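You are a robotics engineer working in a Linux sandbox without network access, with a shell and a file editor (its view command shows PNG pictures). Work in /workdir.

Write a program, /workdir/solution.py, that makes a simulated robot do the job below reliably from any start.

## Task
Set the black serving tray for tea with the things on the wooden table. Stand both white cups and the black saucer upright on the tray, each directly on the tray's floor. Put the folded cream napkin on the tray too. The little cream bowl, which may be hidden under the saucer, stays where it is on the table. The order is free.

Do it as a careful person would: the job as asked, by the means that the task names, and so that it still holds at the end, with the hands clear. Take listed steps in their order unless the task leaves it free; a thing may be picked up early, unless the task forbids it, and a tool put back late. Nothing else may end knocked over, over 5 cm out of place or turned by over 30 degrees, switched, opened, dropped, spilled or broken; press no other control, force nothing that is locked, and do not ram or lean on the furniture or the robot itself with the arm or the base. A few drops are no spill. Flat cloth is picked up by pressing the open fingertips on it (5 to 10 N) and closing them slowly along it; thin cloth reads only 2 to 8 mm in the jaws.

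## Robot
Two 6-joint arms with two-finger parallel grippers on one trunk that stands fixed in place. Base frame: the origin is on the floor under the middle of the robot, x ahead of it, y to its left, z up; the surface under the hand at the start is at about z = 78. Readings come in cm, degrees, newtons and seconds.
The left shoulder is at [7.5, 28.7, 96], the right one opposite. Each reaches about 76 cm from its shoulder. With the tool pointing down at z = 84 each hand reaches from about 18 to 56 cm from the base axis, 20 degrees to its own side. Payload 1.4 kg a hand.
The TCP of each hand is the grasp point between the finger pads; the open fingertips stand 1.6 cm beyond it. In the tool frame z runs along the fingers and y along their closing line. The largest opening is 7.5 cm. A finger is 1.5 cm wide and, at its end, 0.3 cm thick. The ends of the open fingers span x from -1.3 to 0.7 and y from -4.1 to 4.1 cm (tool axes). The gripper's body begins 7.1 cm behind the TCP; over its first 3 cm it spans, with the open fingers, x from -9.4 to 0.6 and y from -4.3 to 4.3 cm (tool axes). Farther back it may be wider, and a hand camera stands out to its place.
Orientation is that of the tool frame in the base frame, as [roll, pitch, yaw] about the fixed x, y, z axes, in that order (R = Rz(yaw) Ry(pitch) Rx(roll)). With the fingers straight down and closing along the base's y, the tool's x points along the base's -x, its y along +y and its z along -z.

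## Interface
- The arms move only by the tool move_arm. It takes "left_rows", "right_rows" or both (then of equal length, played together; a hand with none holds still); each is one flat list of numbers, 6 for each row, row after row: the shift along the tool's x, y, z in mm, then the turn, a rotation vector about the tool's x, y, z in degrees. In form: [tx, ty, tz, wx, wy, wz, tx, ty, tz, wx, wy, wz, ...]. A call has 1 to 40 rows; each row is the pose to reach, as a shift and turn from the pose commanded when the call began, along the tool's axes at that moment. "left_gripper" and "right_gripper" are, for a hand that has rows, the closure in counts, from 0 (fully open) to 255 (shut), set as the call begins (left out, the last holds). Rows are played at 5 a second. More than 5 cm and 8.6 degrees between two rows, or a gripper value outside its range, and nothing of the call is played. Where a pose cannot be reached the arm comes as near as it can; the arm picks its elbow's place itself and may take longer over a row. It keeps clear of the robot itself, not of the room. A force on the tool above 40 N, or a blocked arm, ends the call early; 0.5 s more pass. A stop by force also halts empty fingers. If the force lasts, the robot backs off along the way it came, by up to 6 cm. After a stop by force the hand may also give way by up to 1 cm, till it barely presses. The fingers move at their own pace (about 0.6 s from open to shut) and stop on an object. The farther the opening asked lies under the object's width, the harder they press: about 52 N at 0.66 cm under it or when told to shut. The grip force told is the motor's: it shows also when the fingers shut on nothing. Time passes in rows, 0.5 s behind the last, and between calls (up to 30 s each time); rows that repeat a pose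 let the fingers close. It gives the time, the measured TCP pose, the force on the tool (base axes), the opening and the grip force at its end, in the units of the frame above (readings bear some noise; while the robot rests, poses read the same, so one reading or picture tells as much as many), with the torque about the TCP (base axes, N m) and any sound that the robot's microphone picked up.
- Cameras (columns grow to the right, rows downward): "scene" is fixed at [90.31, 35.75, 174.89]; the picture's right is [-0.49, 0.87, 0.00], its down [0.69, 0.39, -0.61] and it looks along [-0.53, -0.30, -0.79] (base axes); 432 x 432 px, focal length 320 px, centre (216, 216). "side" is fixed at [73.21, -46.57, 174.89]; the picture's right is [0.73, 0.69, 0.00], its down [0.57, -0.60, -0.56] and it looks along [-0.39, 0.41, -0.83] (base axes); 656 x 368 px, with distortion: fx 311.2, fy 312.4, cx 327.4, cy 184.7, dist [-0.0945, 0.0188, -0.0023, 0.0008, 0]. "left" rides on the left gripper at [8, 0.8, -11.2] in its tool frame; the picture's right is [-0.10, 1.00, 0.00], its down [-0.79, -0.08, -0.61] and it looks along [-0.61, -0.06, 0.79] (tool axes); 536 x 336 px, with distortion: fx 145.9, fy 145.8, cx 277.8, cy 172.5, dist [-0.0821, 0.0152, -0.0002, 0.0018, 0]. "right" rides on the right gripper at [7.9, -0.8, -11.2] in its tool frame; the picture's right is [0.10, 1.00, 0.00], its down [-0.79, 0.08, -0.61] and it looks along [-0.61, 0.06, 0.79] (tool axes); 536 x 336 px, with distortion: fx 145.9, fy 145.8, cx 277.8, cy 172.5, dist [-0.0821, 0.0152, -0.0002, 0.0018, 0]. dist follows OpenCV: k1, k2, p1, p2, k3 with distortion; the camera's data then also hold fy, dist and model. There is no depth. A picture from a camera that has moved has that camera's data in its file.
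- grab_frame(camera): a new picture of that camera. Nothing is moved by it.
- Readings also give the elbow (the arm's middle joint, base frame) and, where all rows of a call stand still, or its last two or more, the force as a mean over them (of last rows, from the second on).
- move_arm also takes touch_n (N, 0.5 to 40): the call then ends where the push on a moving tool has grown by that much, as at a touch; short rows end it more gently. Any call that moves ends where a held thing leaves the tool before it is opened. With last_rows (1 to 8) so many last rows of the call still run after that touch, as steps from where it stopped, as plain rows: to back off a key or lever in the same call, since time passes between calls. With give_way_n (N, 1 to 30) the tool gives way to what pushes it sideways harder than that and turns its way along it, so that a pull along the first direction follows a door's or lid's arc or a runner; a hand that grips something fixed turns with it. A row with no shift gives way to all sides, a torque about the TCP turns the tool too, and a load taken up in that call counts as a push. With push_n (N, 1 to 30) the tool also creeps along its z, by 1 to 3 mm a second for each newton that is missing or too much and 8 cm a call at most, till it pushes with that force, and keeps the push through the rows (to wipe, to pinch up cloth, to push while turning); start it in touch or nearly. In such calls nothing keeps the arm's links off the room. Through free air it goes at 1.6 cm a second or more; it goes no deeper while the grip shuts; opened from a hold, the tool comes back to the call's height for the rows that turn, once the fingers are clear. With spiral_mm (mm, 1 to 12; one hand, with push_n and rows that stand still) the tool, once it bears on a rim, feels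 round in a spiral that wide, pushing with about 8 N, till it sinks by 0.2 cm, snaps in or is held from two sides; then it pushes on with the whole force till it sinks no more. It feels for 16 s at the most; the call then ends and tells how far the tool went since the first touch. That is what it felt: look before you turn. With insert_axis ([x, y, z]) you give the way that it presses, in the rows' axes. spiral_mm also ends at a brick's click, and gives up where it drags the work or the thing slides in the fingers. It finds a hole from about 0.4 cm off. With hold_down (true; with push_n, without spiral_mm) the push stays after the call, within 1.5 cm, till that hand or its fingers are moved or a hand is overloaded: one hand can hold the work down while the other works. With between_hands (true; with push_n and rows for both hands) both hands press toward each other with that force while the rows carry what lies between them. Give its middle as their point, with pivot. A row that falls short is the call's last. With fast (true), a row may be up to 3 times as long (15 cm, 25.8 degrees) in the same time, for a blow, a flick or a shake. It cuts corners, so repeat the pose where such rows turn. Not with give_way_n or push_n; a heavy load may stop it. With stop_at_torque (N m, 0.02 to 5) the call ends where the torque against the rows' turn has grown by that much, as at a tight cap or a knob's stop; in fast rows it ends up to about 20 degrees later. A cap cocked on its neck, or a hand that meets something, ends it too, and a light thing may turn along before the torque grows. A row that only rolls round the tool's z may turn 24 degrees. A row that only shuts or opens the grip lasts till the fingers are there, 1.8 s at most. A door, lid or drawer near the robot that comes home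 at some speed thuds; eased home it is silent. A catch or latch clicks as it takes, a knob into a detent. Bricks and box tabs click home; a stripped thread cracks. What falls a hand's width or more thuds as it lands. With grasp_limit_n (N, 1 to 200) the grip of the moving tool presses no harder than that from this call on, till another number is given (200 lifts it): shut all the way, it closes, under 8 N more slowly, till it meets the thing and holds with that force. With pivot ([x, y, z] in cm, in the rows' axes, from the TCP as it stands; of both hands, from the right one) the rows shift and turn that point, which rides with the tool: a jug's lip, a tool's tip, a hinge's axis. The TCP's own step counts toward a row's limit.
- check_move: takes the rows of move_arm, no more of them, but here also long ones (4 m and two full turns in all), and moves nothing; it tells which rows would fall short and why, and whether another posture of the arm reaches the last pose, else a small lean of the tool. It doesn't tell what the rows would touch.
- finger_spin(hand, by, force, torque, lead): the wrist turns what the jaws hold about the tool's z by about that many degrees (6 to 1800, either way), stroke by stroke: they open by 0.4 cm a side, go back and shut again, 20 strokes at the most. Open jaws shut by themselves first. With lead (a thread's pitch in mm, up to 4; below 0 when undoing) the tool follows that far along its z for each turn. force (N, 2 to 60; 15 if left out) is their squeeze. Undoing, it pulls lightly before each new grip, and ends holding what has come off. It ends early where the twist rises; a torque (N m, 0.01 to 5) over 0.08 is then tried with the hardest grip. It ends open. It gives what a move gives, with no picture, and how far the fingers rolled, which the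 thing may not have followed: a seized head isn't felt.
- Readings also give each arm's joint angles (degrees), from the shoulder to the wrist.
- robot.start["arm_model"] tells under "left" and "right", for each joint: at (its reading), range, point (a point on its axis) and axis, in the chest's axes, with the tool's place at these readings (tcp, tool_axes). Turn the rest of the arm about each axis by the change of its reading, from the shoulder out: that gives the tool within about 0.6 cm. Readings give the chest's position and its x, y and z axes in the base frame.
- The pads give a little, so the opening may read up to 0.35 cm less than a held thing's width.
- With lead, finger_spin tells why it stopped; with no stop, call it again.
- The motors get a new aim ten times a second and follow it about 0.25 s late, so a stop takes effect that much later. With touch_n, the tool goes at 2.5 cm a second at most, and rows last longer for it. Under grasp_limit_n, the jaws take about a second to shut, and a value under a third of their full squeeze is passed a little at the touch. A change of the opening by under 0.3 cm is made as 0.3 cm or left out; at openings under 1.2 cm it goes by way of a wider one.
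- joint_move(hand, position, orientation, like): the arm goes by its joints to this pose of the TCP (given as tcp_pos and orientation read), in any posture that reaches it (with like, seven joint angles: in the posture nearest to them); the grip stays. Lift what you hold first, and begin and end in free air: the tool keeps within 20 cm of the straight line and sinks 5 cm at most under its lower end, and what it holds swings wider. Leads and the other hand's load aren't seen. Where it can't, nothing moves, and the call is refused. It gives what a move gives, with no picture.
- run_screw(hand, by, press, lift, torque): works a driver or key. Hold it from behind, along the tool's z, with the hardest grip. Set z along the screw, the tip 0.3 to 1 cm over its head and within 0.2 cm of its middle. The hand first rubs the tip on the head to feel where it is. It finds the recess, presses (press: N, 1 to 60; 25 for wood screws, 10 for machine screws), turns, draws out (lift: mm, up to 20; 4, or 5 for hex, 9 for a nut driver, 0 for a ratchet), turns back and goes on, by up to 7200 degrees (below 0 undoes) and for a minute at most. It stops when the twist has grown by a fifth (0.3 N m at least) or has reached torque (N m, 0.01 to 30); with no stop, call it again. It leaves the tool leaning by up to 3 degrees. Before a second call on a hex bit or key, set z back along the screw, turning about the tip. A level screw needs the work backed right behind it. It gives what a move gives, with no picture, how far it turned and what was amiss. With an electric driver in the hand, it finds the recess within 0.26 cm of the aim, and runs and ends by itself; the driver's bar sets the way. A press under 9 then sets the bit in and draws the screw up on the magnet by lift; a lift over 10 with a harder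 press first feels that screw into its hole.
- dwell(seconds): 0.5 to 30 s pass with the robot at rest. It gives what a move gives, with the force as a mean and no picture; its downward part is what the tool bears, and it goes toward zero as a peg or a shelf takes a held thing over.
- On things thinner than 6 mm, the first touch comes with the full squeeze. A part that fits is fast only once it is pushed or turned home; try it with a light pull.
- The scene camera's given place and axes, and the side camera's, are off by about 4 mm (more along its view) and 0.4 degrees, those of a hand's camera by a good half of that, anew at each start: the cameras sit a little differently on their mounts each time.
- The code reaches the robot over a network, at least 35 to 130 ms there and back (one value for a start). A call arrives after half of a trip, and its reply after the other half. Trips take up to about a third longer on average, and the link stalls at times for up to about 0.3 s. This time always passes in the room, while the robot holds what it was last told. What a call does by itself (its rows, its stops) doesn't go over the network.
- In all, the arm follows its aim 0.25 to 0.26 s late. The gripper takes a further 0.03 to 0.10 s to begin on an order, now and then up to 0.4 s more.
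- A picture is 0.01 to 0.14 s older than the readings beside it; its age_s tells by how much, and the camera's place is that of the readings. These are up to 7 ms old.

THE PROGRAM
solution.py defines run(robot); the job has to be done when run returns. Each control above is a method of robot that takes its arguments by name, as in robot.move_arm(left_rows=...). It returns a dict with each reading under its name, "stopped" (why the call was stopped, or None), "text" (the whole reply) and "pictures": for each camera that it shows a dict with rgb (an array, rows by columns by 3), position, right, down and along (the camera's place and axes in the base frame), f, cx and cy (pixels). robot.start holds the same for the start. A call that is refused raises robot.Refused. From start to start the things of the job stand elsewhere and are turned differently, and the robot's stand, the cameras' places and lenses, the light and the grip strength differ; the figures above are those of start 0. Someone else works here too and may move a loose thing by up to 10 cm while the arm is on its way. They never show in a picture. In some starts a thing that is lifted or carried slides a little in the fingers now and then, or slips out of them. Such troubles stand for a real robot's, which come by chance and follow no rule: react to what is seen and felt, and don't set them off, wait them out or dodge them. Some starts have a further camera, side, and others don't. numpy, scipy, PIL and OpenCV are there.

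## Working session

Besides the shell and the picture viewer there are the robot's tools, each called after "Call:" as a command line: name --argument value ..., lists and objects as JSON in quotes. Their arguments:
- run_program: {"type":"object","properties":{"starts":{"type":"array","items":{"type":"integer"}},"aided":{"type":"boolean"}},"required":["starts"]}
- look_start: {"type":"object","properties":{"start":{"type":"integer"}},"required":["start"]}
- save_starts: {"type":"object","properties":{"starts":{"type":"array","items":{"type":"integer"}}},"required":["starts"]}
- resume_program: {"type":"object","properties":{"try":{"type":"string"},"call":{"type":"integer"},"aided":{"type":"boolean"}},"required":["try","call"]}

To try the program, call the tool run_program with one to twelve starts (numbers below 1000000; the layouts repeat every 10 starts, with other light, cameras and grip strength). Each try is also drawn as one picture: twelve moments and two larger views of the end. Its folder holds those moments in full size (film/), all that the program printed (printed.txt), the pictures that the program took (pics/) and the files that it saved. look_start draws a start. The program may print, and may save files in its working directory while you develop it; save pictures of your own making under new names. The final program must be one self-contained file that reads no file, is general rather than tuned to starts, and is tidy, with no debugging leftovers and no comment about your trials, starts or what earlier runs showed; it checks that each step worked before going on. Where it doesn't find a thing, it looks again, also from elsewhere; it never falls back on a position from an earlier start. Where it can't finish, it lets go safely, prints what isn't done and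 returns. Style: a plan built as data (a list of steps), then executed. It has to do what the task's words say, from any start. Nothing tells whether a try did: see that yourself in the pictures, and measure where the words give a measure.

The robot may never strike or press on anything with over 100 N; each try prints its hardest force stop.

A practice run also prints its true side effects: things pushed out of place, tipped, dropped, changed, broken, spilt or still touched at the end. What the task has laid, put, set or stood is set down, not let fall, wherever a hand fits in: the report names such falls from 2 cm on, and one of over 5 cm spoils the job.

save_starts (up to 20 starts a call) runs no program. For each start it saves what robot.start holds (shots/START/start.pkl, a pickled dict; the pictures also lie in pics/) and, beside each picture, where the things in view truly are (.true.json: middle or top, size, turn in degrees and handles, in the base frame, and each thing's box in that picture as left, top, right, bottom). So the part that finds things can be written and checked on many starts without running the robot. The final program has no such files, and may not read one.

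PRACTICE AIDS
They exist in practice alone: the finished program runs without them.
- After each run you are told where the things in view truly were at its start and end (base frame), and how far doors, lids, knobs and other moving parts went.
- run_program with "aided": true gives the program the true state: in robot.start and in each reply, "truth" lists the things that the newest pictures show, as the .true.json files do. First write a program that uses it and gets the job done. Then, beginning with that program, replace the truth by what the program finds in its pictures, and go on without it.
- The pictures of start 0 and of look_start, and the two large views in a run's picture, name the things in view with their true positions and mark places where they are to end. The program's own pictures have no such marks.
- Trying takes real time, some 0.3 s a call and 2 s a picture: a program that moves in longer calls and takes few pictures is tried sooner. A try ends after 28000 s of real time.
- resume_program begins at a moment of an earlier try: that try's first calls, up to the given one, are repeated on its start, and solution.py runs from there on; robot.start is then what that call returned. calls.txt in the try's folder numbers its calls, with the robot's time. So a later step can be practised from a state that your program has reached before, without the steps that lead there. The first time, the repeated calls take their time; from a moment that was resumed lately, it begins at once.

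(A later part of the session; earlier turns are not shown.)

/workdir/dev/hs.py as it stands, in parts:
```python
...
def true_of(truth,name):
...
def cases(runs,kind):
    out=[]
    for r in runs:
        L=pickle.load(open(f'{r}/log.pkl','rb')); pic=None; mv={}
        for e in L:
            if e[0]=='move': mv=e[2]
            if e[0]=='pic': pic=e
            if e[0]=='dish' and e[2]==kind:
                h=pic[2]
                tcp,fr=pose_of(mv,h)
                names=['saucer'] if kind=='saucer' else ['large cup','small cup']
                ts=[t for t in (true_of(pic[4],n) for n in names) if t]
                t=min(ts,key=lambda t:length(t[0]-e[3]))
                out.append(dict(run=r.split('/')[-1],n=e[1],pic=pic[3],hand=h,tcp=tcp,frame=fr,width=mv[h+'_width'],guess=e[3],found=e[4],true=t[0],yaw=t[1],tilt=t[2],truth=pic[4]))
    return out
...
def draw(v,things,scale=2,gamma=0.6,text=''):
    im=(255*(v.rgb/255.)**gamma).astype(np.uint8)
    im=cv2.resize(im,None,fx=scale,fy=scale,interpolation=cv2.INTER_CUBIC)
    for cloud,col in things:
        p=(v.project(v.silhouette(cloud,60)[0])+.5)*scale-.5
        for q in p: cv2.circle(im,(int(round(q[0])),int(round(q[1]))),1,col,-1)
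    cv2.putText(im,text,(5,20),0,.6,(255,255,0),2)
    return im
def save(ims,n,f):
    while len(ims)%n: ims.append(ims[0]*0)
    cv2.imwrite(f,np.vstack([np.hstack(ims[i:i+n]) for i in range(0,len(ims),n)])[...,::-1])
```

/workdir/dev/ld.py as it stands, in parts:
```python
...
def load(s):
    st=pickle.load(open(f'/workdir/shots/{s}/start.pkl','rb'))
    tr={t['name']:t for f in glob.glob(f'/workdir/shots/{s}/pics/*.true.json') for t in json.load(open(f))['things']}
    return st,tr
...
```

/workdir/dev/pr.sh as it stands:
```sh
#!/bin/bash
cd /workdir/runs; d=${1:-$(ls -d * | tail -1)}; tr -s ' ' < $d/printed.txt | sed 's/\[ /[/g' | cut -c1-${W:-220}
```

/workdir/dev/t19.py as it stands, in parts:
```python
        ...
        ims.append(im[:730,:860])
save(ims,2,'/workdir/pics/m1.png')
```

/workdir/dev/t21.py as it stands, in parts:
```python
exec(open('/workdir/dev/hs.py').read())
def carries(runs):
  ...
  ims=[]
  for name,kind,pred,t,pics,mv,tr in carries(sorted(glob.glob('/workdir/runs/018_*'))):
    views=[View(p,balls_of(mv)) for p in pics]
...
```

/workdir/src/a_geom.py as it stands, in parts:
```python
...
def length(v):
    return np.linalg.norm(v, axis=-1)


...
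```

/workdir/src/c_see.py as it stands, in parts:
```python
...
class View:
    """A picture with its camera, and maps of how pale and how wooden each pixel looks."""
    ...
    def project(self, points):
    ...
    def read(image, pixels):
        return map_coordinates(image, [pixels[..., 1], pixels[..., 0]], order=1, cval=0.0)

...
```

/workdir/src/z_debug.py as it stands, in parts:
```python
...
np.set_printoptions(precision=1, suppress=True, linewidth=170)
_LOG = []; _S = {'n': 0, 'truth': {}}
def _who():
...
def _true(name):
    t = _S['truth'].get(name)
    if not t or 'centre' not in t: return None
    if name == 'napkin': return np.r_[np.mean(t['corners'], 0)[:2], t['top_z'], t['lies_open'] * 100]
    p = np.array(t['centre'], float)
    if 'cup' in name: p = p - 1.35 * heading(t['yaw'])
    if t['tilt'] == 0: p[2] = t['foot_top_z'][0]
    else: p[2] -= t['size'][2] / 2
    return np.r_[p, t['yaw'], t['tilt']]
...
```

Call:
run_program --starts '[8,9,10,11,12,13]' --aided true

```text
start 8: the program ran to its end; ended at 261 s after 107 calls; force stops 0; side effects: none; picture: runs/019_start8/film.png
truly, at the start (base frame, cm): saucer middle [53.0, -40.0, 82.1], turned -90.0 degrees; tray top [58.2, -3.8, 78.3], turned -9.0 degrees; small cup middle [43.3, 36.6, 81.1], turned -170.0 degrees; large cup middle [36.5, -38.0, 81.4], turned 60.0 degrees; napkin middle [72.9, -33.9, 78.2], its own corners [[71.5, -22.8, 78.1], [72.8, -23.4, 78.4], [71.4, -23.3, 78.2], [73.6, -22.9, 78.2]], 27% lying open; serving tray middle [58.2, -3.8, 79.2], turned -9.0 degrees; tasting bowl middle [53.0, -40.0, 79.5], turned -90.0 degrees
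truly, at the end (base frame, cm): saucer middle [68.1, -0.6, 79.4], turned -129.0 degrees; tray top [58.2, -3.8, 78.3], turned -9.0 degrees; small cup middle [48.8, 3.7, 81.4], turned -147.0 degrees; large cup middle [65.8, -12.9, 81.7], turned 49.0 degrees; napkin middle [51.1, -10.4, 78.8], its own corners [[41.4, -15.2, 78.6], [41.4, -13.7, 78.7], [41.8, -14.7, 78.6], [41.0, -13.3, 78.5]], 24% lying open; teaspoon middle [21.5, 61.5, 86.7], turned -4.0 degrees; teaspoon middle [22.0, 66.2, 86.7], turned 3.0 degrees; tasting bowl middle [53.0, -40.0, 79.5], turned -91.0 degrees; sugar bowl lid middle [54.5, 63.5, 93.6], turned -90.0 degrees; sugar bowl middle [54.5, 63.5, 89.2], turned -90.0 degrees; tea box middle [22.0, 79.0, 125.9], turned -1.0 degrees
 [small cup [  49.2    4.7   79.4 -147.     3. ]]
82 l touch_down<release_dish t202 [52.3  6.2 83.5] el86 Fz 2.2 w 0.63  [small cup [  49.8    4.3   78.3 -147.     3. ]]
83 l grip<release_dish t204 [52.6  6.1 83.6] el86 Fz 1.4 w 2.43  [small cup [  49.9    4.4   78.3 -147.     0. ]]
84 l move<release_dish t206 [52.7  6.  88.4] el74 Fz -0.4 w 2.43 
85 l move<rise t207 [52.5  6.  91. ] el68 Fz -2.4 w 2.43 
86 l swing<travel t216 [23.8 46.3 98.1] el109 Fz 3.5 w 2.43 
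87 l swing<travel t217 [19.5 46.  97.9] el114 Fz -0.6 w 2.43 
89 | SCENE | tray[58.8 -4.5 78. ] e[ 0.6 -0.7  0. ] y0 | saucer[68.6 -1.1 78.3] e[ 0.5 -0.5  0. ] | napkin[ 51.  -10.6  78.3] e[ 0.1 -0.3] h[9.  5.5] y175 | bowl[ 53.4 -40.1  78. ] e[ 0.4 -0.1  0. ] | cup[50.6  4.2 78.3] e[ 0.6 -0.3  0. ] y2 | cup[ 36.3 -39.2  78. ] e[ 0.4 -0.   0. ] y0
    ARRANGE cup[ 65.5 -14. ] gap 1.5
    TRANSFER right tilt 40 [-0.2  4.3  4.9] 60.0 60.0
90 r swing<travel t227 [ 32.4 -37.4  91.9] el123 Fz 2.7 w 4.39 
    91 DISH [ 36.5 -39.4  79.5] e[ 0.7 -0.3  1.5] y0 [ 0.4 -2.5] q0.71 s1.00
92 r move<pick_dish t228 [ 32.3 -37.6  89.2] el130 Fz 2.0 w 4.39 
    93 DISH [ 36.4 -39.6  79.4] e[ 0.6 -0.4  1.4] y0 [ 0.9 -2.8] q0.66 s0.97
94 r move<pick_dish t231 [ 32.4 -37.5  83.4] el138 Fz 2.0 w 4.39 
95 r grip<pick_dish t234 [ 32.6 -37.5  83.4] el138 Fz 1.5 w 0.79  [large cup [ 35.7 -39.6  78.   52.    0. ]]
    CARRY top 5.0
96 r move<bring_dish t236 [ 32.1 -37.4  87. ] el133 Fz -4.5 w 0.76  [large cup [ 34.9 -39.5  81.1  50.    5. ]]
97 r bring_dish<set_dish t242 [ 60.9 -11.8  87.8] el62 Fz -3.3 w 0.76  [large cup [ 63.9 -14.2  82.   50.    2. ]]
    HELD [ 0.  -0.7  0. ] true e[0.8 0.5 0.3] y-50
    PLACE [ 65.5 -13.3  78.3]
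100 r move<release_dish t243 [ 61.3 -12.   85.4] el66 Fz -1.1 w 0.76  [large cup [ 64.2 -14.1  79.8  49.    2. ]]
101 r touch_down<release_dish t246 [ 61.9 -11.8  83.8] el68 Fz 2.1 w 0.76  [large cup [ 64.9 -14.   78.3  49.    1. ]]
102 r grip<release_dish t249 [ 62.2 -11.7  84. ] el68 Fz 1.2 w 2.37 
103 r move<release_dish t251 [ 62.6 -11.7  89.4] el58 Fz -1.5 w 2.37 
104 r move<rise t252 [ 62.6 -11.7  91.9] el52 Fz -2.0 w 2.37 
105 r swing<travel t260 [ 19.5 -46.2  97.9] el114 Fz 1.0 w 2.37 
107 | SCENE | tray[58.8 -4.5 78. ] e[ 0.6 -0.7  0. ] y0 | saucer[69.  -1.2 78.3] e[ 0.9 -0.6  0. ] | napkin[ 50.6 -10.6  78.3] e[-0.3 -0.3] h[8.6 5.5] y-5 | bowl[ 53.4 -40.1  78. ] e[ 0.4 -0.1  0. ] | cup[50.6  4.2 78.3] e[ 0.6 -0.3  0. ] y2 | cup[ 65.3 -14.1  78.3] e[ 0.4 -0.2  0. ] y1
The tray is set.

start 9: the program ran to its end; ended at 229 s after 105 calls; force stops 0; side effects: none; picture: runs/019_start9/film.png
truly, at the start (base frame, cm): saucer middle [53.0, -35.0, 82.1], turned -90.0 degrees; tray top [44.6, 0.8, 78.3], turned -82.0 degrees; small cup middle [39.5, 41.7, 81.1], turned 90.0 degrees; large cup middle [27.2, -41.5, 81.4], turned 138.0 degrees; napkin middle [72.9, -28.9, 78.2], its own corners [[71.5, -17.8, 78.1], [72.8, -18.4, 78.4], [71.4, -18.3, 78.2], [73.6, -17.9, 78.2]], 27% lying open; serving tray middle [44.6, 0.8, 79.2], turned -82.0 degrees; tasting bowl middle [53.0, -35.0, 79.5], turned -90.0 degrees
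truly, at the end (base frame, cm): saucer middle [50.2, -3.3, 79.4], turned -75.0 degrees; tray top [44.6, 0.8, 78.3], turned -82.0 degrees; small cup middle [48.8, 12.6, 81.4], turned 82.0 degrees; large cup middle [38.1, -9.6, 81.7], turned 135.0 degrees; napkin middle [36.0, 6.6, 78.9], its own corners [[29.6, 15.5, 78.4], [30.1, 14.0, 78.6], [30.0, 15.0, 78.5], [31.2, 15.9, 78.5]], 24% lying open; teaspoon middle [21.5, 66.5, 86.7], turned -4.0 degrees; teaspoon middle [22.0, 71.2, 86.7], turned 3.0 degrees; tasting bowl middle [53.0, -35.1, 79.5], turned -89.0 degrees; sugar bowl lid middle [54.5, 68.5, 93.6], turned -90.0 degrees; sugar bowl middle [54.5, 68.5, 89.2], turned -90.0 degrees
mall cup [48.4 11.6 80.  82.   5. ]]
80 l touch_down<release_dish t175 [44.9 12.  83.4] el85 Fz 2.8 w 0.63  [small cup [48.8 11.4 78.3 82.   4. ]]
81 l grip<release_dish t177 [45.1 11.9 83.4] el85 Fz 1.9 w 2.44  [small cup [48.6 11.3 78.3 82.   0. ]]
82 l move<release_dish t179 [45.1 11.9 88.3] el77 Fz -1.4 w 2.44 
83 l move<rise t180 [45.1 11.9 92.2] el70 Fz -1.8 w 2.44 
84 l swing<travel t186 [19.6 46.  98. ] el114 Fz 3.8 w 2.44 
86 | SCENE | tray[44.7  0.4 78. ] e[ 0.1 -0.4  0. ] y1 | saucer[50.5 -3.6 78.3] e[ 0.3 -0.3  0. ] | napkin[35.6  6.9 78.3] e[-0.3 -0.2] h[9.1 5.7] y91 | bowl[ 53.  -35.5  78. ] e[ 0.  -0.4  0. ] | cup[ 28.  -43.3  78. ] e[-0.2 -0.9  0. ] y2 | cup[48.6 11.  78.3] e[ 0.  -0.2  0. ] y3
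    ARRANGE cup[ 38.8 -11.3] gap 2.3
    TRANSFER right tilt 9 [-0.3 -4.3  5.1] 60.0 60.0
87 r swing<travel t194 [ 31.4 -45.7  91.9] el104 Fz -0.4 w 4.48 
    88 DISH [ 27.1 -42.   79.2] e[-1.1  0.4  1.2] y2 [-0.3  4.6] q0.75 s0.88
89 r move<pick_dish t196 [ 31.5 -44.3  89. ] el107 Fz 1.0 w 4.48 
    90 DISH [ 27.2 -42.2  79.2] e[-1.   0.2  1.2] y2 [-0.9  5.8] q0.75 s0.88
91 r move<pick_dish t199 [ 31.2 -44.3  83.3] el114 Fz 0.0 w 4.48 
92 r grip<pick_dish t202 [ 31.2 -44.4  83.2] el114 Fz 1.3 w 0.7  [large cup [ 28.2 -42.2  78.  134.    2. ]]
    CARRY top 4.5
93 r move<bring_dish t204 [ 31.6 -44.5  86.9] el110 Fz -4.6 w 0.7  [large cup [ 28.7 -42.5  81.5 135.    2. ]]
94 r bring_dish<set_dish t208 [ 42.3 -13.9  87.2] el72 Fz -2.3 w 0.7  [large cup [ 39.2 -10.9  82.2 135.    3. ]]
    HELD [-0. -0.  0.] true e[-0.4 -0.7 -0.2] y-135
    PLACE [ 38.8 -11.3  78.3]
97 r move<release_dish t210 [ 42.4 -13.8  85.5] el74 Fz -1.4 w 0.7  [large cup [ 39.3 -10.7  80.5 135.    2. ]]
98 r touch_down<release_dish t213 [ 42.4 -13.8  83.3] el78 Fz 2.6 w 0.7  [large cup [ 39.2 -10.7  78.5 135.    2. ]]
99 r grip<release_dish t215 [ 42.2 -13.7  83.1] el78 Fz 1.6 w 2.41  [large cup [ 39.1 -10.6  78.3 135.    0. ]]
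100 r move<release_dish t218 [ 42.4 -13.6  88.1] el71 Fz -1.1 w 2.41 
101 r move<rise t219 [ 42.2 -13.7  91.9] el65 Fz -3.7 w 2.41 
102 r swing<travel t227 [ 22.5 -45.4  98.4] el110 Fz 2.2 w 2.41 
103 r swing<travel t229 [ 19.6 -46.1  97.9] el114 Fz 2.1 w 2.41 
105 | SCENE | tray[44.6  0.3 78. ] e[ 0.  -0.5  0. ] y0 | saucer[50.5 -3.7 78.3] e[ 0.3 -0.4  0. ] | napkin[35.7  6.8 78.3] e[-0.2 -0.3] h[9.1 5.7] y91 | bowl[ 53.  -35.6  78. ] e[ 0.  -0.5  0. ] | cup[ 38.9 -11.1  78.3] e[-0.2 -0.6  0. ] y0 | cup[48.6 11.  78.3] e[ 0.  -0.2 -0. ] y3
The tray is set.

start 10: the program ran to its end; ended at 265 s after 112 calls; force stops 0; side effects: none; picture: runs/019_start10/film.png
truly, at the start (base frame, cm): saucer middle [53.0, -30.0, 82.1], turned -90.0 degrees; tray top [44.5, 11.0, 78.3], turned -11.0 degrees; small cup middle [42.1, 47.3, 81.1], turned 54.0 degrees; large cup middle [32.7, -29.5, 81.4], turned 135.0 degrees; napkin middle [72.9, -23.9, 78.2], its own corners [[71.5, -12.8, 78.1], [72.8, -13.4, 78.4], [71.4, -13.3, 78.2], [73.6, -12.9, 78.2]], 27% lying open; serving tray middle [44.5, 11.0, 79.2], turned -11.0 degrees; tasting bowl middle [53.0, -30.0, 79.5], turned -90.0 degrees
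truly, at the end (base frame, cm): saucer middle [50.8, 16.3, 79.4], turned -30.0 degrees; tray top [44.5, 11.0, 78.3], turned -11.0 degrees; small cup middle [36.7, 19.4, 81.4], turned 42.0 degrees; large cup middle [31.8, 7.1, 81.7], turned 104.0 degrees; napkin middle [45.0, 4.4, 78.8], its own corners [[34.7, 0.6, 78.4], [35.1, 1.9, 78.7], [35.4, 0.8, 78.5], [34.7, 2.2, 78.5]], 24% lying open; teaspoon middle [21.5, 71.5, 86.7], turned -4.0 degrees; teaspoon middle [22.0, 76.2, 86.7], turned 3.0 degrees; tasting bowl middle [53.0, -30.0, 79.5], turned -90.0 degrees
.0 w 0.67  [large cup [ 31.3   4.9  80.  103.    3. ]]
87 r touch_down<release_dish t217 [35.4  1.8 84. ] el76 Fz 1.7 w 0.67  [large cup [ 32.    5.5  78.5 103.    5. ]]
88 r grip<release_dish t219 [35.4  1.8 83.7] el77 Fz 0.1 w 2.37  [large cup [ 32.1   5.8  78.3 104.    0. ]]
89 r move<release_dish t222 [35.4  1.9 88.5] el65 Fz -0.3 w 2.37 
90 r move<rise t223 [35.4  1.9 91.9] el56 Fz -3.6 w 2.37 
91 r swing<travel t229 [ 19.2 -45.9  97.9] el115 Fz 3.5 w 2.37 
93 | SCENE | tray[44.9 10.3 78. ] e[ 0.4 -0.7  0. ] y2 | saucer[51.  15.4 78.3] e[ 0.2 -0.9  0. ] | napkin[44.5  3.9 78.3] e[-0.1 -0.5] h[9.  5.3] y168 | bowl[ 53.3 -30.5  78. ] e[ 0.3 -0.5  0. ] | cup[41.1 45.9 78. ] e[-0.2 -0.4  0. ] y-4 | cup[31.8  5.2 78.3] e[-0.3 -0.6  0. ] y1
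    ARRANGE cup[36.1 18.1] gap 3.4
    TRANSFER left tilt 9 [-0.3 -4.3  5.1] 12.0 12.0
94 l swing<travel t234 [41.8 41.3 92. ] el86 Fz -1.9 w 4.42 
    95 DISH [41.9 46.6 77.4] e[ 0.6  0.4 -0.6] y-4 [ 0.7 -0.6] q0.67 s0.92
96 l move<pick_dish t236 [42.3 42.3 87.2] el92 Fz 1.2 w 4.42 
    97 DISH [41.6 46.7 77.5] e[ 0.3  0.4 -0.5] y-4 [1.3 0.8] q0.67 s0.88
98 l move<pick_dish t238 [42.3 42.4 82.8] el96 Fz 2.0 w 4.42 
99 l grip<pick_dish t242 [42.1 42.6 82.7] el96 Fz 2.1 w 0.7  [small cup [41.9 46.4 78.  41.   4. ]]
    CARRY top 4.5
100 l move<bring_dish t244 [42.2 42.2 86. ] el92 Fz -4.2 w 0.67  [small cup [42.2 45.8 81.  41.   5. ]]
101 l move<bring_dish t245 [42.2 42.5 86.8] el92 Fz -2.5 w 0.67  [small cup [42.2 46.  81.8 40.   4. ]]
102 l bring_dish<set_dish t249 [36.6 14.  86.2] el98 Fz -1.1 w 0.67  [small cup [36.5 18.4 81.5 41.   5. ]]
    HELD [ 0.8 -0.3  0. ] true e[-0.4 -0.1 -0.1] y-41
    PLACE [35.2 18.4 78.3]
105 l move<release_dish t251 [35.7 14.2 84.8] el102 Fz -1.6 w 0.67  [small cup [35.6 18.7 80.  41.   5. ]]
106 l touch_down<release_dish t254 [36.1 14.  83. ] el105 Fz 2.3 w 0.67  [small cup [35.9 18.5 78.3 41.   4. ]]
107 l grip<release_dish t256 [36.  14.1 82.9] el105 Fz 1.4 w 2.37  [small cup [35.7 18.5 78.3 42.   0. ]]
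108 l move<release_dish t258 [36.  14.2 87.2] el98 Fz -1.8 w 2.37 
109 l move<rise t260 [36.  14.2 92. ] el91 Fz -2.1 w 2.37 
110 l swing<travel t265 [19.4 46.  98.1] el114 Fz 1.0 w 2.37 
112 | SCENE | tray[45.  10.3 78. ] e[ 0.5 -0.7  0. ] y2 | saucer[51.1 15.4 78.3] e[ 0.3 -0.9  0. ] | napkin[44.5  3.9 78.3] e[-0.1 -0.4] h[9.  5.3] y168 | bowl[ 53.3 -30.5  78. ] e[ 0.3 -0.5  0. ] | cup[35.8 18.2 78.3] e[ 0.1 -0.3  0. ] y-2 | cup[31.8  5.2 78.3] e[-0.3 -0.6  0. ] y-4
The tray is set.

start 11: the program ran to its end; ended at 189 s after 93 calls; force stops 0; side effects: none; picture: runs/019_start11/film.png
truly, at the start (base frame, cm): saucer middle [48.0, -40.0, 82.1], turned -90.0 degrees; tray top [37.9, -3.9, 78.3], turned -88.0 degrees; small cup middle [44.5, 30.2, 81.1], turned 136.0 degrees; large cup middle [28.0, -46.1, 81.4], turned 123.0 degrees; napkin middle [67.9, -33.9, 78.2], its own corners [[66.5, -22.7, 78.1], [67.8, -23.4, 78.4], [66.4, -23.3, 78.2], [68.6, -22.9, 78.2]], 27% lying open; serving tray middle [37.9, -3.9, 79.2], turned -88.0 degrees; tasting bowl middle [48.0, -40.0, 79.5], turned -90.0 degrees
truly, at the end (base frame, cm): saucer middle [31.0, 4.2, 79.4], turned -43.0 degrees; tray top [37.9, -3.9, 78.3], turned -88.0 degrees; small cup middle [44.4, 6.9, 81.4], turned 124.0 degrees; large cup middle [30.3, -12.8, 81.7], turned 120.0 degrees; napkin middle [43.6, -10.9, 79.1], its own corners [[36.7, -3.6, 78.4], [38.7, -3.2, 78.7], [37.1, -4.2, 78.5], [38.4, -2.9, 78.5]], 19% lying open; teaspoon middle [16.5, 61.5, 86.7], turned -4.0 degrees; teaspoon middle [17.0, 66.2, 86.7], turned 3.0 degrees; tasting bowl middle [48.0, -40.0, 79.5], turned -90.0 degrees; sugar bowl lid middle [49.5, 63.5, 93.6], turned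 -90.0 degrees; sugar bowl middle [49.5, 63.5, 89.2], turned -90.0 degrees; tea box middle [17.0, 79.0, 125.9], turned -1.0 degrees
24.    3. ]]
68 l move<release_dish t140 [43.5  1.6 85. ] el75 Fz -3.8 w 0.6  [small cup [ 44.5   6.3  80.1 124.    2. ]]
69 l touch_down<release_dish t143 [44.   1.2 83.2] el78 Fz 0.8 w 0.6  [small cup [ 45.1   5.8  78.3 124.    2. ]]
70 l grip<release_dish t145 [44.1  1.1 83.2] el78 Fz 1.9 w 2.39  [small cup [ 45.2   5.8  78.3 124.    0. ]]
71 l move<release_dish t147 [44.3  1.2 88.2] el67 Fz -0.8 w 2.39 
72 l move<rise t148 [44.2  1.2 92.2] el58 Fz -1.1 w 2.39 
73 l swing<travel t154 [19.5 46.  98.1] el114 Fz 0.0 w 2.39 
75 | SCENE | tray[36.9 -5.  78. ] e[-1.  -1.1  0. ] y-0 | saucer[30.3  2.8 78.3] e[-0.7 -1.4  0. ] | napkin[ 42.3 -10.5  78.3] e[-1.2 -0.6] h[7.2 5.4] y99 | bowl[ 47.  -40.7  78. ] e[-1.  -0.7  0. ] | cup[ 27.5 -48.1  78. ] e[-1.2 -0.9  0. ] y2 | cup[44.1  5.  78.3] e[-1.  -0.8  0. ] y-4
    ARRANGE cup[ 30.3 -14.3] gap 3.0
    TRANSFER right tilt 9 [-0.3 -4.3  5.1] 0.0 0.0
76 r swing<travel t160 [ 27.3 -52.4  91.8] el102 Fz -0.8 w 4.39 
    77 DISH [ 28.1 -48.5  78.8] e[-0.6 -1.3  0.8] y2 [-1.2  0.9] q0.79 s0.90
78 r move<pick_dish t162 [ 28.  -52.5  88.9] el105 Fz 1.9 w 4.39 
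    79 DISH [ 28.1 -48.4  78.7] e[-0.6 -1.2  0.7] y2 [-1.1  1.5] q0.79 s0.88
80 r move<pick_dish t164 [ 27.9 -52.5  83.5] el111 Fz 0.9 w 4.39 
81 r grip<pick_dish t168 [ 27.8 -52.4  83.5] el111 Fz 2.3 w 0.69 
    CARRY top 4.5
82 r move<bring_dish t169 [ 27.9 -52.7  87.2] el108 Fz -4.8 w 0.69  [large cup [ 29.1 -47.8  81.5 121.    1. ]]
83 r bring_dish<set_dish t174 [ 29.7 -18.8  87.3] el123 Fz -1.8 w 0.69  [large cup [ 30.5 -15.3  81.5 120.    3. ]]
    HELD [-0.2 -1.3  0. ] true e[-0.5  0.8  0.4] y-120
    PLACE [ 30.5 -13.   78.3]
86 r move<release_dish t176 [ 30.1 -17.3  85.5] el124 Fz -1.0 w 0.69  [large cup [ 31.  -13.9  79.6 120.    3. ]]
87 r touch_down<release_dish t179 [ 30.1 -17.2  84.1] el126 Fz 2.9 w 0.69  [large cup [ 31.  -13.9  78.3 120.    3. ]]
88 r grip<release_dish t181 [ 30.4 -17.1  84.1] el126 Fz 2.3 w 2.39  [large cup [ 31.  -14.   78.3 120.    0. ]]
89 r move<release_dish t183 [ 30.4 -16.9  89.2] el118 Fz -2.3 w 2.39 
90 r move<rise t184 [ 30.4 -16.9  92. ] el114 Fz -2.2 w 2.39 
91 r swing<travel t189 [ 19.8 -46.2  98.2] el113 Fz -0.2 w 2.39 
93 | SCENE | tray[37. -5. 78.] e[-0.9 -1.1  0. ] y-0 | saucer[30.4  2.8 78.3] e[-0.6 -1.4  0. ] | napkin[ 42.4 -10.5  78.3] e[-1.1 -0.6] h[7.2 5.4] y99 | bowl[ 47.1 -40.7  78. ] e[-0.9 -0.7  0. ] | cup[ 29.8 -14.8  78.3] e[-1.2 -0.8  0. ] y0 | cup[44.2  5.  78.3] e[-0.9 -0.8  0. ] y1
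The tray is set.

start 12: the program ran to its end; ended at 252 s after 105 calls; force stops 0; side effects: none; picture: runs/019_start12/film.png
truly, at the start (base frame, cm): saucer middle [48.0, -40.0, 82.1], turned -90.0 degrees; tray top [47.1, -0.5, 78.3], turned 14.0 degrees; small cup middle [48.3, 26.9, 81.1], turned 13.0 degrees; large cup middle [32.7, -42.9, 81.4], turned 74.0 degrees; napkin middle [67.9, -33.9, 78.2], its own corners [[66.5, -22.8, 78.1], [67.8, -23.4, 78.4], [66.4, -23.3, 78.2], [68.6, -22.9, 78.2]], 27% lying open; serving tray middle [47.1, -0.5, 79.2], turned 14.0 degrees; tasting bowl middle [48.0, -40.0, 79.5], turned -90.0 degrees
truly, at the end (base frame, cm): saucer middle [56.7, -3.5, 79.4], turned -54.0 degrees; tray top [47.1, -0.5, 78.3], turned 14.0 degrees; small cup middle [56.3, 8.7, 81.4], turned -47.0 degrees; large cup middle [40.9, -7.2, 81.7], turned 82.0 degrees; napkin middle [40.6, 5.0, 78.7], its own corners [[33.6, -3.5, 78.4], [32.8, -1.5, 78.7], [33.4, -2.4, 78.6], [32.4, -2.0, 78.5]], 25% lying open; teaspoon middle [16.5, 61.5, 86.7], turned -4.0 degrees; teaspoon middle [17.0, 66.2, 86.7], turned 3.0 degrees; tasting bowl middle [48.0, -40.0, 79.5], turned -90.0 degrees; sugar bowl lid middle [49.5, 63.5, 93.6], turned -90.0 degrees; sugar bowl middle [49.5, 63.5, 89.2], turned -90.0 degrees
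94 [51.8  6.9 84.4] el66 Fz -0.9 w 0.6  [small cup [ 54.7  10.2  78.8 -48.    5. ]]
80 l move<release_dish t195 [51.8  6.9 84.5] el66 Fz -3.9 w 0.6 
81 l touch_down<release_dish t198 [52.6  6.4 83.8] el68 Fz 0.9 w 0.6  [small cup [ 55.6   9.7  78.3 -47.    3. ]]
82 l grip<release_dish t200 [52.6  6.3 83.7] el69 Fz 0.0 w 2.4  [small cup [ 55.4   9.7  78.3 -47.    0. ]]
83 l move<release_dish t202 [52.7  6.4 88.8] el55 Fz -1.6 w 2.4 
84 l move<rise t204 [52.7  6.4 91.8] el48 Fz -2.8 w 2.4 
85 l swing<travel t210 [19.7 46.  98.1] el114 Fz 2.8 w 2.4 
87 | SCENE | tray[47.8  0.1 78. ] e[0.7 0.6 0. ] y0 | saucer[57.3 -3.2 78.3] e[0.6 0.3 0. ] | napkin[39.9  5.5 78.3] e[-0.5  0.7] h[8.6 5.7] y19 | bowl[ 48.4 -39.1  78. ] e[ 0.4  0.9 -0. ] | cup[ 29.4 -37.7  78. ] e[0.5 1.2 0. ] y2 | cup[55.9 10.4 78.3] e[0.6 0.7 0. ] y-3
    ARRANGE cup[41.  -7.8] gap 3.9
    TRANSFER right tilt 9 [-0.3 -4.3  5.1] 48.0 48.0
88 r swing<travel t221 [ 32.3 -40.9  91.8] el107 Fz -1.1 w 4.4 
    89 DISH [ 28.8 -39.3  79.4] e[-0.1 -0.4  1.4] y2 [1.2 0.3] q0.76 s0.94
90 r move<pick_dish t223 [ 31.8 -42.4  89.4] el110 Fz 1.4 w 4.4 
    91 DISH [ 28.7 -39.7  79.4] e[-0.2 -0.8  1.4] y2 [-0.1  0.9] q0.77 s0.89
92 r move<pick_dish t226 [ 31.8 -42.8  83.6] el118 Fz 1.0 w 4.4 
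93 r grip<pick_dish t229 [ 31.6 -42.8  83.5] el118 Fz 0.6 w 0.66  [large cup [ 29.1 -39.3  78.   83.    0. ]]
    CARRY top 4.5
94 r move<bring_dish t231 [ 32.1 -42.9  87.3] el113 Fz -3.6 w 0.66  [large cup [ 29.6 -39.6  81.6  83.    1. ]]
95 r bring_dish<set_dish t236 [ 44.3 -10.8  87.3] el68 Fz -0.6 w 0.66  [large cup [41.8 -7.7 81.5 82.   2. ]]
    HELD [0.8 0.8 0. ] true e[-0.6 -0.   0.3] y-82
    PLACE [40.2 -8.6 78.3]
98 r move<release_dish t238 [ 42.8 -11.8  85.6] el78 Fz -1.8 w 0.66  [large cup [40.2 -8.5 79.8 82.   2. ]]
99 r touch_down<release_dish t241 [ 43.1 -11.7  84. ] el81 Fz 1.9 w 0.66  [large cup [40.6 -8.4 78.3 82.   2. ]]
100 r grip<release_dish t243 [ 43.1 -11.7  84. ] el81 Fz 0.3 w 2.46  [large cup [40.7 -8.5 78.3 82.   0. ]]
101 r move<release_dish t246 [ 43.  -11.6  88. ] el74 Fz -1.6 w 2.46 
102 r move<rise t247 [ 43.1 -11.6  92.2] el66 Fz -1.6 w 2.46 
103 r swing<travel t252 [ 19.5 -46.2  98.1] el113 Fz 3.1 w 2.46 
105 | SCENE | tray[47.8  0.1 78. ] e[0.7 0.6 0. ] y0 | saucer[57.2 -2.8 78.3] e[0.5 0.7 0. ] | napkin[39.9  5.6 78.3] e[-0.5  0.7] h[8.7 5.5] y17 | bowl[ 48.4 -39.1  78. ] e[0.4 0.9 0. ] | cup[40.9 -7.7 78.3] e[0.2 0.8 0. ] y-2 | cup[55.9 10.4 78.3] e[0.6 0.8 0. ] y-3
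The tray is set.

start 13: the program ran to its end; ended at 246 s after 113 calls; force stops 0; side effects: none; picture: runs/019_start13/film.png
truly, at the start (base frame, cm): saucer middle [53.0, -40.0, 82.1], turned -90.0 degrees; tray top [50.5, -3.7, 78.3], turned 1.0 degrees; small cup middle [43.0, 26.1, 81.1], turned -143.0 degrees; large cup middle [28.3, -32.3, 81.4], turned 7.0 degrees; napkin middle [72.9, -33.9, 78.2], its own corners [[71.5, -22.8, 78.1], [72.8, -23.4, 78.4], [71.4, -23.3, 78.2], [73.6, -22.9, 78.2]], 27% lying open; serving tray middle [50.5, -3.7, 79.2], turned 1.0 degrees; tasting bowl middle [53.0, -40.0, 79.5], turned -90.0 degrees
truly, at the end (base frame, cm): saucer middle [58.4, -8.4, 79.4], turned -54.0 degrees; tray top [50.5, -3.7, 78.3], turned 1.0 degrees; small cup middle [57.8, 5.3, 81.4], turned 141.0 degrees; large cup middle [43.4, -10.7, 81.7], turned -2.0 degrees; napkin middle [45.0, 2.4, 78.9], its own corners [[37.1, -4.5, 78.4], [36.6, -2.1, 78.9], [37.3, -3.7, 78.5], [36.4, -2.7, 78.5]], 22% lying open; teaspoon middle [21.5, 61.5, 86.7], turned -4.0 degrees; teaspoon middle [22.0, 66.2, 86.7], turned 3.0 degrees; tasting bowl middle [53.0, -40.0, 79.5], turned -89.0 degrees; sugar bowl lid middle [54.5, 63.5, 93.6], turned -90.0 degrees; sugar bowl middle [54.5, 63.5, 89.2], turned -90.0 degrees; tea box middle [22.0, 79.0, 125.9], turned -1.0 degrees
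  1. ] y-2 [-0.6  0.2] q0.75 s0.92
90 r move<pick_dish t205 [ 27.  -37.   89.2] el128 Fz 2.0 w 4.4  [large cup [ 33.3 -31.7  78.    5.    0. ]]
91 pic  [large cup [ 33.6 -31.6  78.    5.    0. ]]
    91 DISH [ 24.3 -31.9  79.8] e[-9.3 -0.3  1.8] y0 [2.3 2.9] q0.26 s0.89
Trying to stand the second cup on the tray: the cup is not where it was.
92 r move<rise t206 [ 27.3 -37.1  92.2] el122 Fz -2.3 w 4.4  [large cup [ 35.  -31.5  78.    5.    0. ]]
93 r swing<travel t211 [ 19.4 -46.   97.9] el115 Fz -1.9 w 4.4 
95 | SCENE | tray[50.8 -3.9 78. ] e[ 0.3 -0.2 -0. ] y1 | saucer[58.6 -8.9 78.3] e[ 0.2 -0.5 -0. ] | napkin[44.   2.1 78.3] e[-0.4 -0.1] h[8.1 5.8] y9 | bowl[ 53.  -40.2  78. ] e[-0.  -0.2  0. ] | cup[ 34.8 -31.7  78. ] e[-0.2 -0.2  0. ] y0 | cup[58.9  4.4 78.3] e[ 0.  -0.1  0. ] y4
    ARRANGE cup[ 42.2 -10.8] gap 3.3
    TRANSFER right tilt 9 [-0.3  4.3  5.1] 24.0 24.0
96 r swing<travel t217 [ 32.7 -27.9  91.8] el116 Fz 2.2 w 4.4 
    97 DISH [ 34.6 -31.3  79.1] e[-0.4  0.2  1.1] y0 [-0.2 -0.7] q0.79 s0.92
98 r move<pick_dish t218 [ 32.7 -27.6  89. ] el122 Fz 2.2 w 4.4 
    99 DISH [ 34.4 -31.3  79.1] e[-0.5  0.2  1.1] y0 [-0.6  0.6] q0.77 s0.90
100 r move<pick_dish t221 [ 32.1 -27.6  83.5] el129 Fz 1.5 w 4.4 
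101 r grip<pick_dish t224 [ 32.2 -27.6  83.5] el129 Fz 0.4 w 0.64  [large cup [ 34.5 -31.4  78.   -3.    2. ]]
    CARRY top 4.5
102 r move<bring_dish t226 [ 32.1 -27.4  87.3] el124 Fz -4.8 w 0.64  [large cup [ 34.3 -31.2  81.6  -2.    2. ]]
103 r bring_dish<set_dish t230 [40.3 -7.2 87.2] el78 Fz -3.7 w 0.64  [large cup [ 42.7 -11.3  81.5  -2.    2. ]]
    HELD [ 0.5 -0.6  0. ] true e[-0.4  0.3  0.3] y2
    PLACE [ 41.8 -10.3  78.3]
106 r move<release_dish t232 [39.7 -6.5 85.9] el80 Fz -0.6 w 0.64  [large cup [ 42.1 -10.7  80.1  -2.    2. ]]
107 r touch_down<release_dish t235 [39.7 -6.5 84. ] el83 Fz 3.4 w 0.64  [large cup [ 42.2 -10.6  78.3  -2.    2. ]]
108 r grip<release_dish t237 [39.7 -6.5 84. ] el82 Fz 0.0 w 2.45  [large cup [ 42.1 -10.7  78.3  -2.    0. ]]
109 r move<release_dish t239 [40.  -6.5 88.7] el76 Fz -1.3 w 2.45 
110 r move<rise t241 [40.2 -6.4 92.2] el69 Fz -2.1 w 2.45 
111 r swing<travel t246 [ 19.2 -46.   98. ] el114 Fz 1.8 w 2.45 
113 | SCENE | tray[50.8 -4.  78. ] e[ 0.3 -0.3  0. ] y1 | saucer[59.  -8.9 78.3] e[ 0.6 -0.5  0. ] | napkin[44.2  2.1 78.3] e[-0.2 -0.1] h[8.1 5.7] y6 | bowl[ 53.  -40.2  78. ] e[ 0.  -0.2  0. ] | cup[58.9  4.3 78.3] e[ 0.  -0.1  0. ] y4 | cup[ 41.8 -10.9  78.3] e[-0.2 -0.2  0. ] y2
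The tray is set.
```

```bash
cd /workdir; python3 - <<'E'
s=open('src/z_debug.py').read()
s=s.replace("_LOG = [];","""import builtins as _bi
_DBG = open('dbg.txt', 'w')
def print(*a, **k):
    _bi.print(*a, **k, file=_DBG, flush=True)
    if isinstance(a[0], str) and a[0].startswith(('Trying', 'Not done', 'The tray')): _bi.print(_S['n'], *a)
_LOG = [];""")
open('src/z_debug.py','w').write(s)
E
sed -i 's#\$d/printed.txt#$([ -f $d/dbg.txt ] \&\& echo $d/dbg.txt || echo $d/printed.txt)#' dev/pr.sh; cat dev/pr.sh
cat > dev/ends.py <<'E'
exec(open('/workdir/dev/hs.py').read())
ims=[]
for r in sorted(sum([glob.glob('/workdir/runs/'+p) for p in sys.argv[1:]],[])):
    L=pickle.load(open(f'{r}/log.pkl','rb'))
    p=[e for e in L if e[0]=='pic' and e[2]=='scene'][-1]
    v=View(p[3]); t=true_of(p[4],'serving tray')[0]
    s=400/(length(v.place-t)**-1*v.focal[0]*46)
    im=draw(v,[],scale=s,gamma=0.8); m=(v.project(t)*s).astype(int)+300
    im=np.pad(im,((300,300),(300,300),(0,0)))[m[1]-200:m[1]+200,m[0]-200:m[0]+200].copy()
    cv2.putText(im,r.split('/')[-1]+' %.0f%%'%(100*p[4]['napkin']['lies_open']),(5,20),0,.6,(255,255,0),2); ims.append(im)
save(ims,min(4,(len(ims)+1)//2),'/workdir/pics/m1.png')
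E
python3 dev/ends.py '019_*'; W=170 dev/pr.sh 019_start11 | sed -n '/SCENE/,$p' | grep -n "" | sed -n '22,75p'
```

```text
#!/bin/bash
cd /workdir/runs; d=${1:-$(ls -d * | tail -1)}; tr -s ' ' < $([ -f $d/dbg.txt ] && echo $d/dbg.txt || echo $d/printed.txt) | sed 's/\[ /[/g' | cut -c1-${W:-220}
22:22 r swing<travel t50 [19.4 -46. 98.1] el114 Fz 0.0 w 1.54 
23:24 | SCENE | tray[36.9 -5. 78. ] e[-1. -1.1 0. ] y-0 | saucer[31.2 1.6 78.3] e[0.2 -2.6 0. ] | napkin[67. -34.5 78. ] e[-1. -0.5] h[10.1 5.5] y67 | bowl[47. -40.7 78. ] e
24: DRAG [0. 0. 0.]
25: ARRANGE napkin[44.7 -9.6]y272 cup[44.2 6.5] cup[30.8 -16.3] gap 0.9
26:25 r swing<travel t58 [63.9 -39.2 92. ] el42 Fz 0.4 w 7.5 
27:26 r move<travel t59 [64. -39.1 87. ] el50 Fz -0.1 w 7.5 
28: 27 PLUMB [0.3 2.7]
29: NAPKIN shift [2.3 0.5 0. ] e[1.3 0. ]
30:28 r move<pinch_napkin t62 [67.3 -38.6 82.6] el48 Fz 0.2 w 7.5 
31: 29 PLUMB [0.1 2.6]
32:30 r move<pinch_napkin t64 [67.4 -38.7 80.5] el51 Fz 3.3 w 7.5 [napkin [68.4 -34. 79. 27. ]]
33:31 r press<press_until t65 [67.4 -38.8 80.4] el51 Fz 5.3 w 7.5 
34:32 r press<press_until t67 [67.3 -38.7 80.3] el52 Fz 8.2 w 7.5 
35:33 r grip<pinch_napkin t69 [67.3 -38.9 80.3] el52 Fz 7.7 w 5.98 [napkin [68.8 -34.4 80.1 26. ]]
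36:34 r grip<pinch_napkin t70 [67.3 -38.8 80.3] el52 Fz 7.6 w 4.32 [napkin [69. -34.6 80.5 24. ]]
37:35 r grip<pinch_napkin t76 [67.2 -38.8 80.3] el52 Fz 8.4 w 3.04 [napkin [69. -34.7 80.7 22. ]]
38:36 r grip<pinch_napkin t78 [67.2 -38.8 80.2] el52 Fz 7.3 w 1.31 [napkin [68.8 -34.8 80.9 20. ]]
39:37 r grip<pinch_napkin t80 [67.2 -38.8 80.3] el52 Fz 7.2 w 0.55 [napkin [68.8 -34.8 81.2 19. ]]
40:38 r press<pinch_napkin t82 [67.6 -38.8 80.6] el50 Fz 1.9 w 0.55 
41:39 r move<pinch_napkin t85 [64.8 -35.7 85.8] el48 Fz -2.0 w 0.55 [napkin [65.8 -33.2 86.4 16. ]]
42:40 r move<pinch_napkin t88 [60. -31. 97.6] el52 Fz -1.7 w 0.55 [napkin [58.8 -31.5 98.2 6. ]]
43:41 r swing<lay_napkin t93 [44.2 1. 97.5] el49 Fz 4.1 w 0.55 [napkin [42.5 -0.1 98.9 7. ]]
44:42 pic [napkin [42.6 -0.4 98.9 7. ]]
45:43 pic [napkin [42.6 -0.8 98.9 6. ]]
46:44 pic [napkin [42.6 -0.4 98.9 7. ]]
47: 44 PLUMB [-2.1 2.3]
48:45 r lay_napkin<set_napkin t100 [44.9 -13.5 80.9] el112 Fz 4.6 w 0.55 [napkin [43.4 -9.7 82.5 18. ]]
49:46 r grip<lay_napkin t102 [45. -13.4 81.1] el112 Fz 0.4 w 2.05 [napkin [43.5 -9.9 82. 19. ]]
50:47 r grip<lay_napkin t103 [45. -13.3 81.1] el112 Fz 1.0 w 4.05 
51:48 r grip<lay_napkin t105 [45. -13.3 81.1] el112 Fz 0.9 w 6.05 
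52:49 r grip<lay_napkin t106 [45. -13.3 81.1] el112 Fz 0.2 w 7.5 
53:50 r press<lay_napkin t108 [45.3 -13.3 80.8] el112 Fz -0.1 w 7.5 
54:51 r move<lay_napkin t110 [45.8 -13.2 86.6] el104 Fz -2.7 w 7.5 
55:52 r move<rise t112 [45.8 -13.2 91.9] el97 Fz -2.0 w 7.5 
56:53 r swing<travel t116 [19.3 -45.9 98.3] el114 Fz 1.8 w 7.5 
57:55 | SCENE | tray[36.9 -5. 78. ] e[-1. -1.1 0. ] y-0 | saucer[30.3 2.8 78.3] e[-0.7 -1.4 0. ] | napkin[42.4 -10.2 78.3] e[-1.2 -0.4] h[7.6 5.5] y100 | bowl[47. -40.7 78. 
58: ARRANGE cup[44.1 5.5] cup[30.2 -15. ] gap 2.4
59: TRANSFER left tilt 21 [-0.3 -4.3 5. ] 0.0 0.0
60:56 l swing<travel t124 [44.3 23.9 92.2] el96 Fz 1.3 w 4.39 
61:57 l move<travel t124 [44. 24.2 90.9] el99 Fz 1.8 w 4.39 
62: 58 DISH [46. 28.6 77.4] e[0.5 -0.6 -0.6] y-1 [-1.1 -0.1] q0.71 s0.96
63:59 l move<pick_dish t126 [45.7 24.7 87.4] el100 Fz 1.5 w 4.39 
64: 60 DISH [46. 28.7 77.3] e[0.5 -0.6 -0.7] y-1 [-1.8 -0.5] q0.70 s0.93
65:61 l move<pick_dish t128 [45.6 24.6 82.8] el107 Fz 2.4 w 4.39 
66:62 l grip<pick_dish t132 [45.5 24.7 82.6] el107 Fz 1.3 w 0.6 [small cup [46.2 28.9 78. 124. 2. ]]
67: CARRY top 4.5
68:63 l move<bring_dish t134 [45.3 24.5 86.1] el103 Fz -5.6 w 0.6 [small cup [45.8 28.5 81.3 123. 2. ]]
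69:64 l bring_dish<set_dish t137 [44.1 1.1 86.3] el70 Fz -2.9 w 0.6 [small cup [45.1 5.7 81.4 124. 2. ]]
70: HELD [0.2 -0.3 0. ] true e[-0.7 -0.3 0.3] y-124
71: PLACE [43.9 5.8 78.3]
72:67 l move<release_dish t139 [43.3 1.8 84.2] el75 Fz -3.5 w 0.6 [small cup [44.3 6.5 79.4 124. 3. ]]
73:68 l move<release_dish t140 [43.5 1.6 85. ] el75 Fz -3.8 w 0.6 [small cup [44.5 6.3 80.1 124. 2. ]]
74:69 l touch_down<release_dish t143 [44. 1.2 83.2] el78 Fz 0.8 w 0.6 [small cup [45.1 5.8 78.3 124. 2. ]]
75:70 l grip<release_dish t145 [44.1 1.1 83.2] el78 Fz 1.9 w 2.39 [small cup [45.2 5.8 78.3 124. 0. ]]
```

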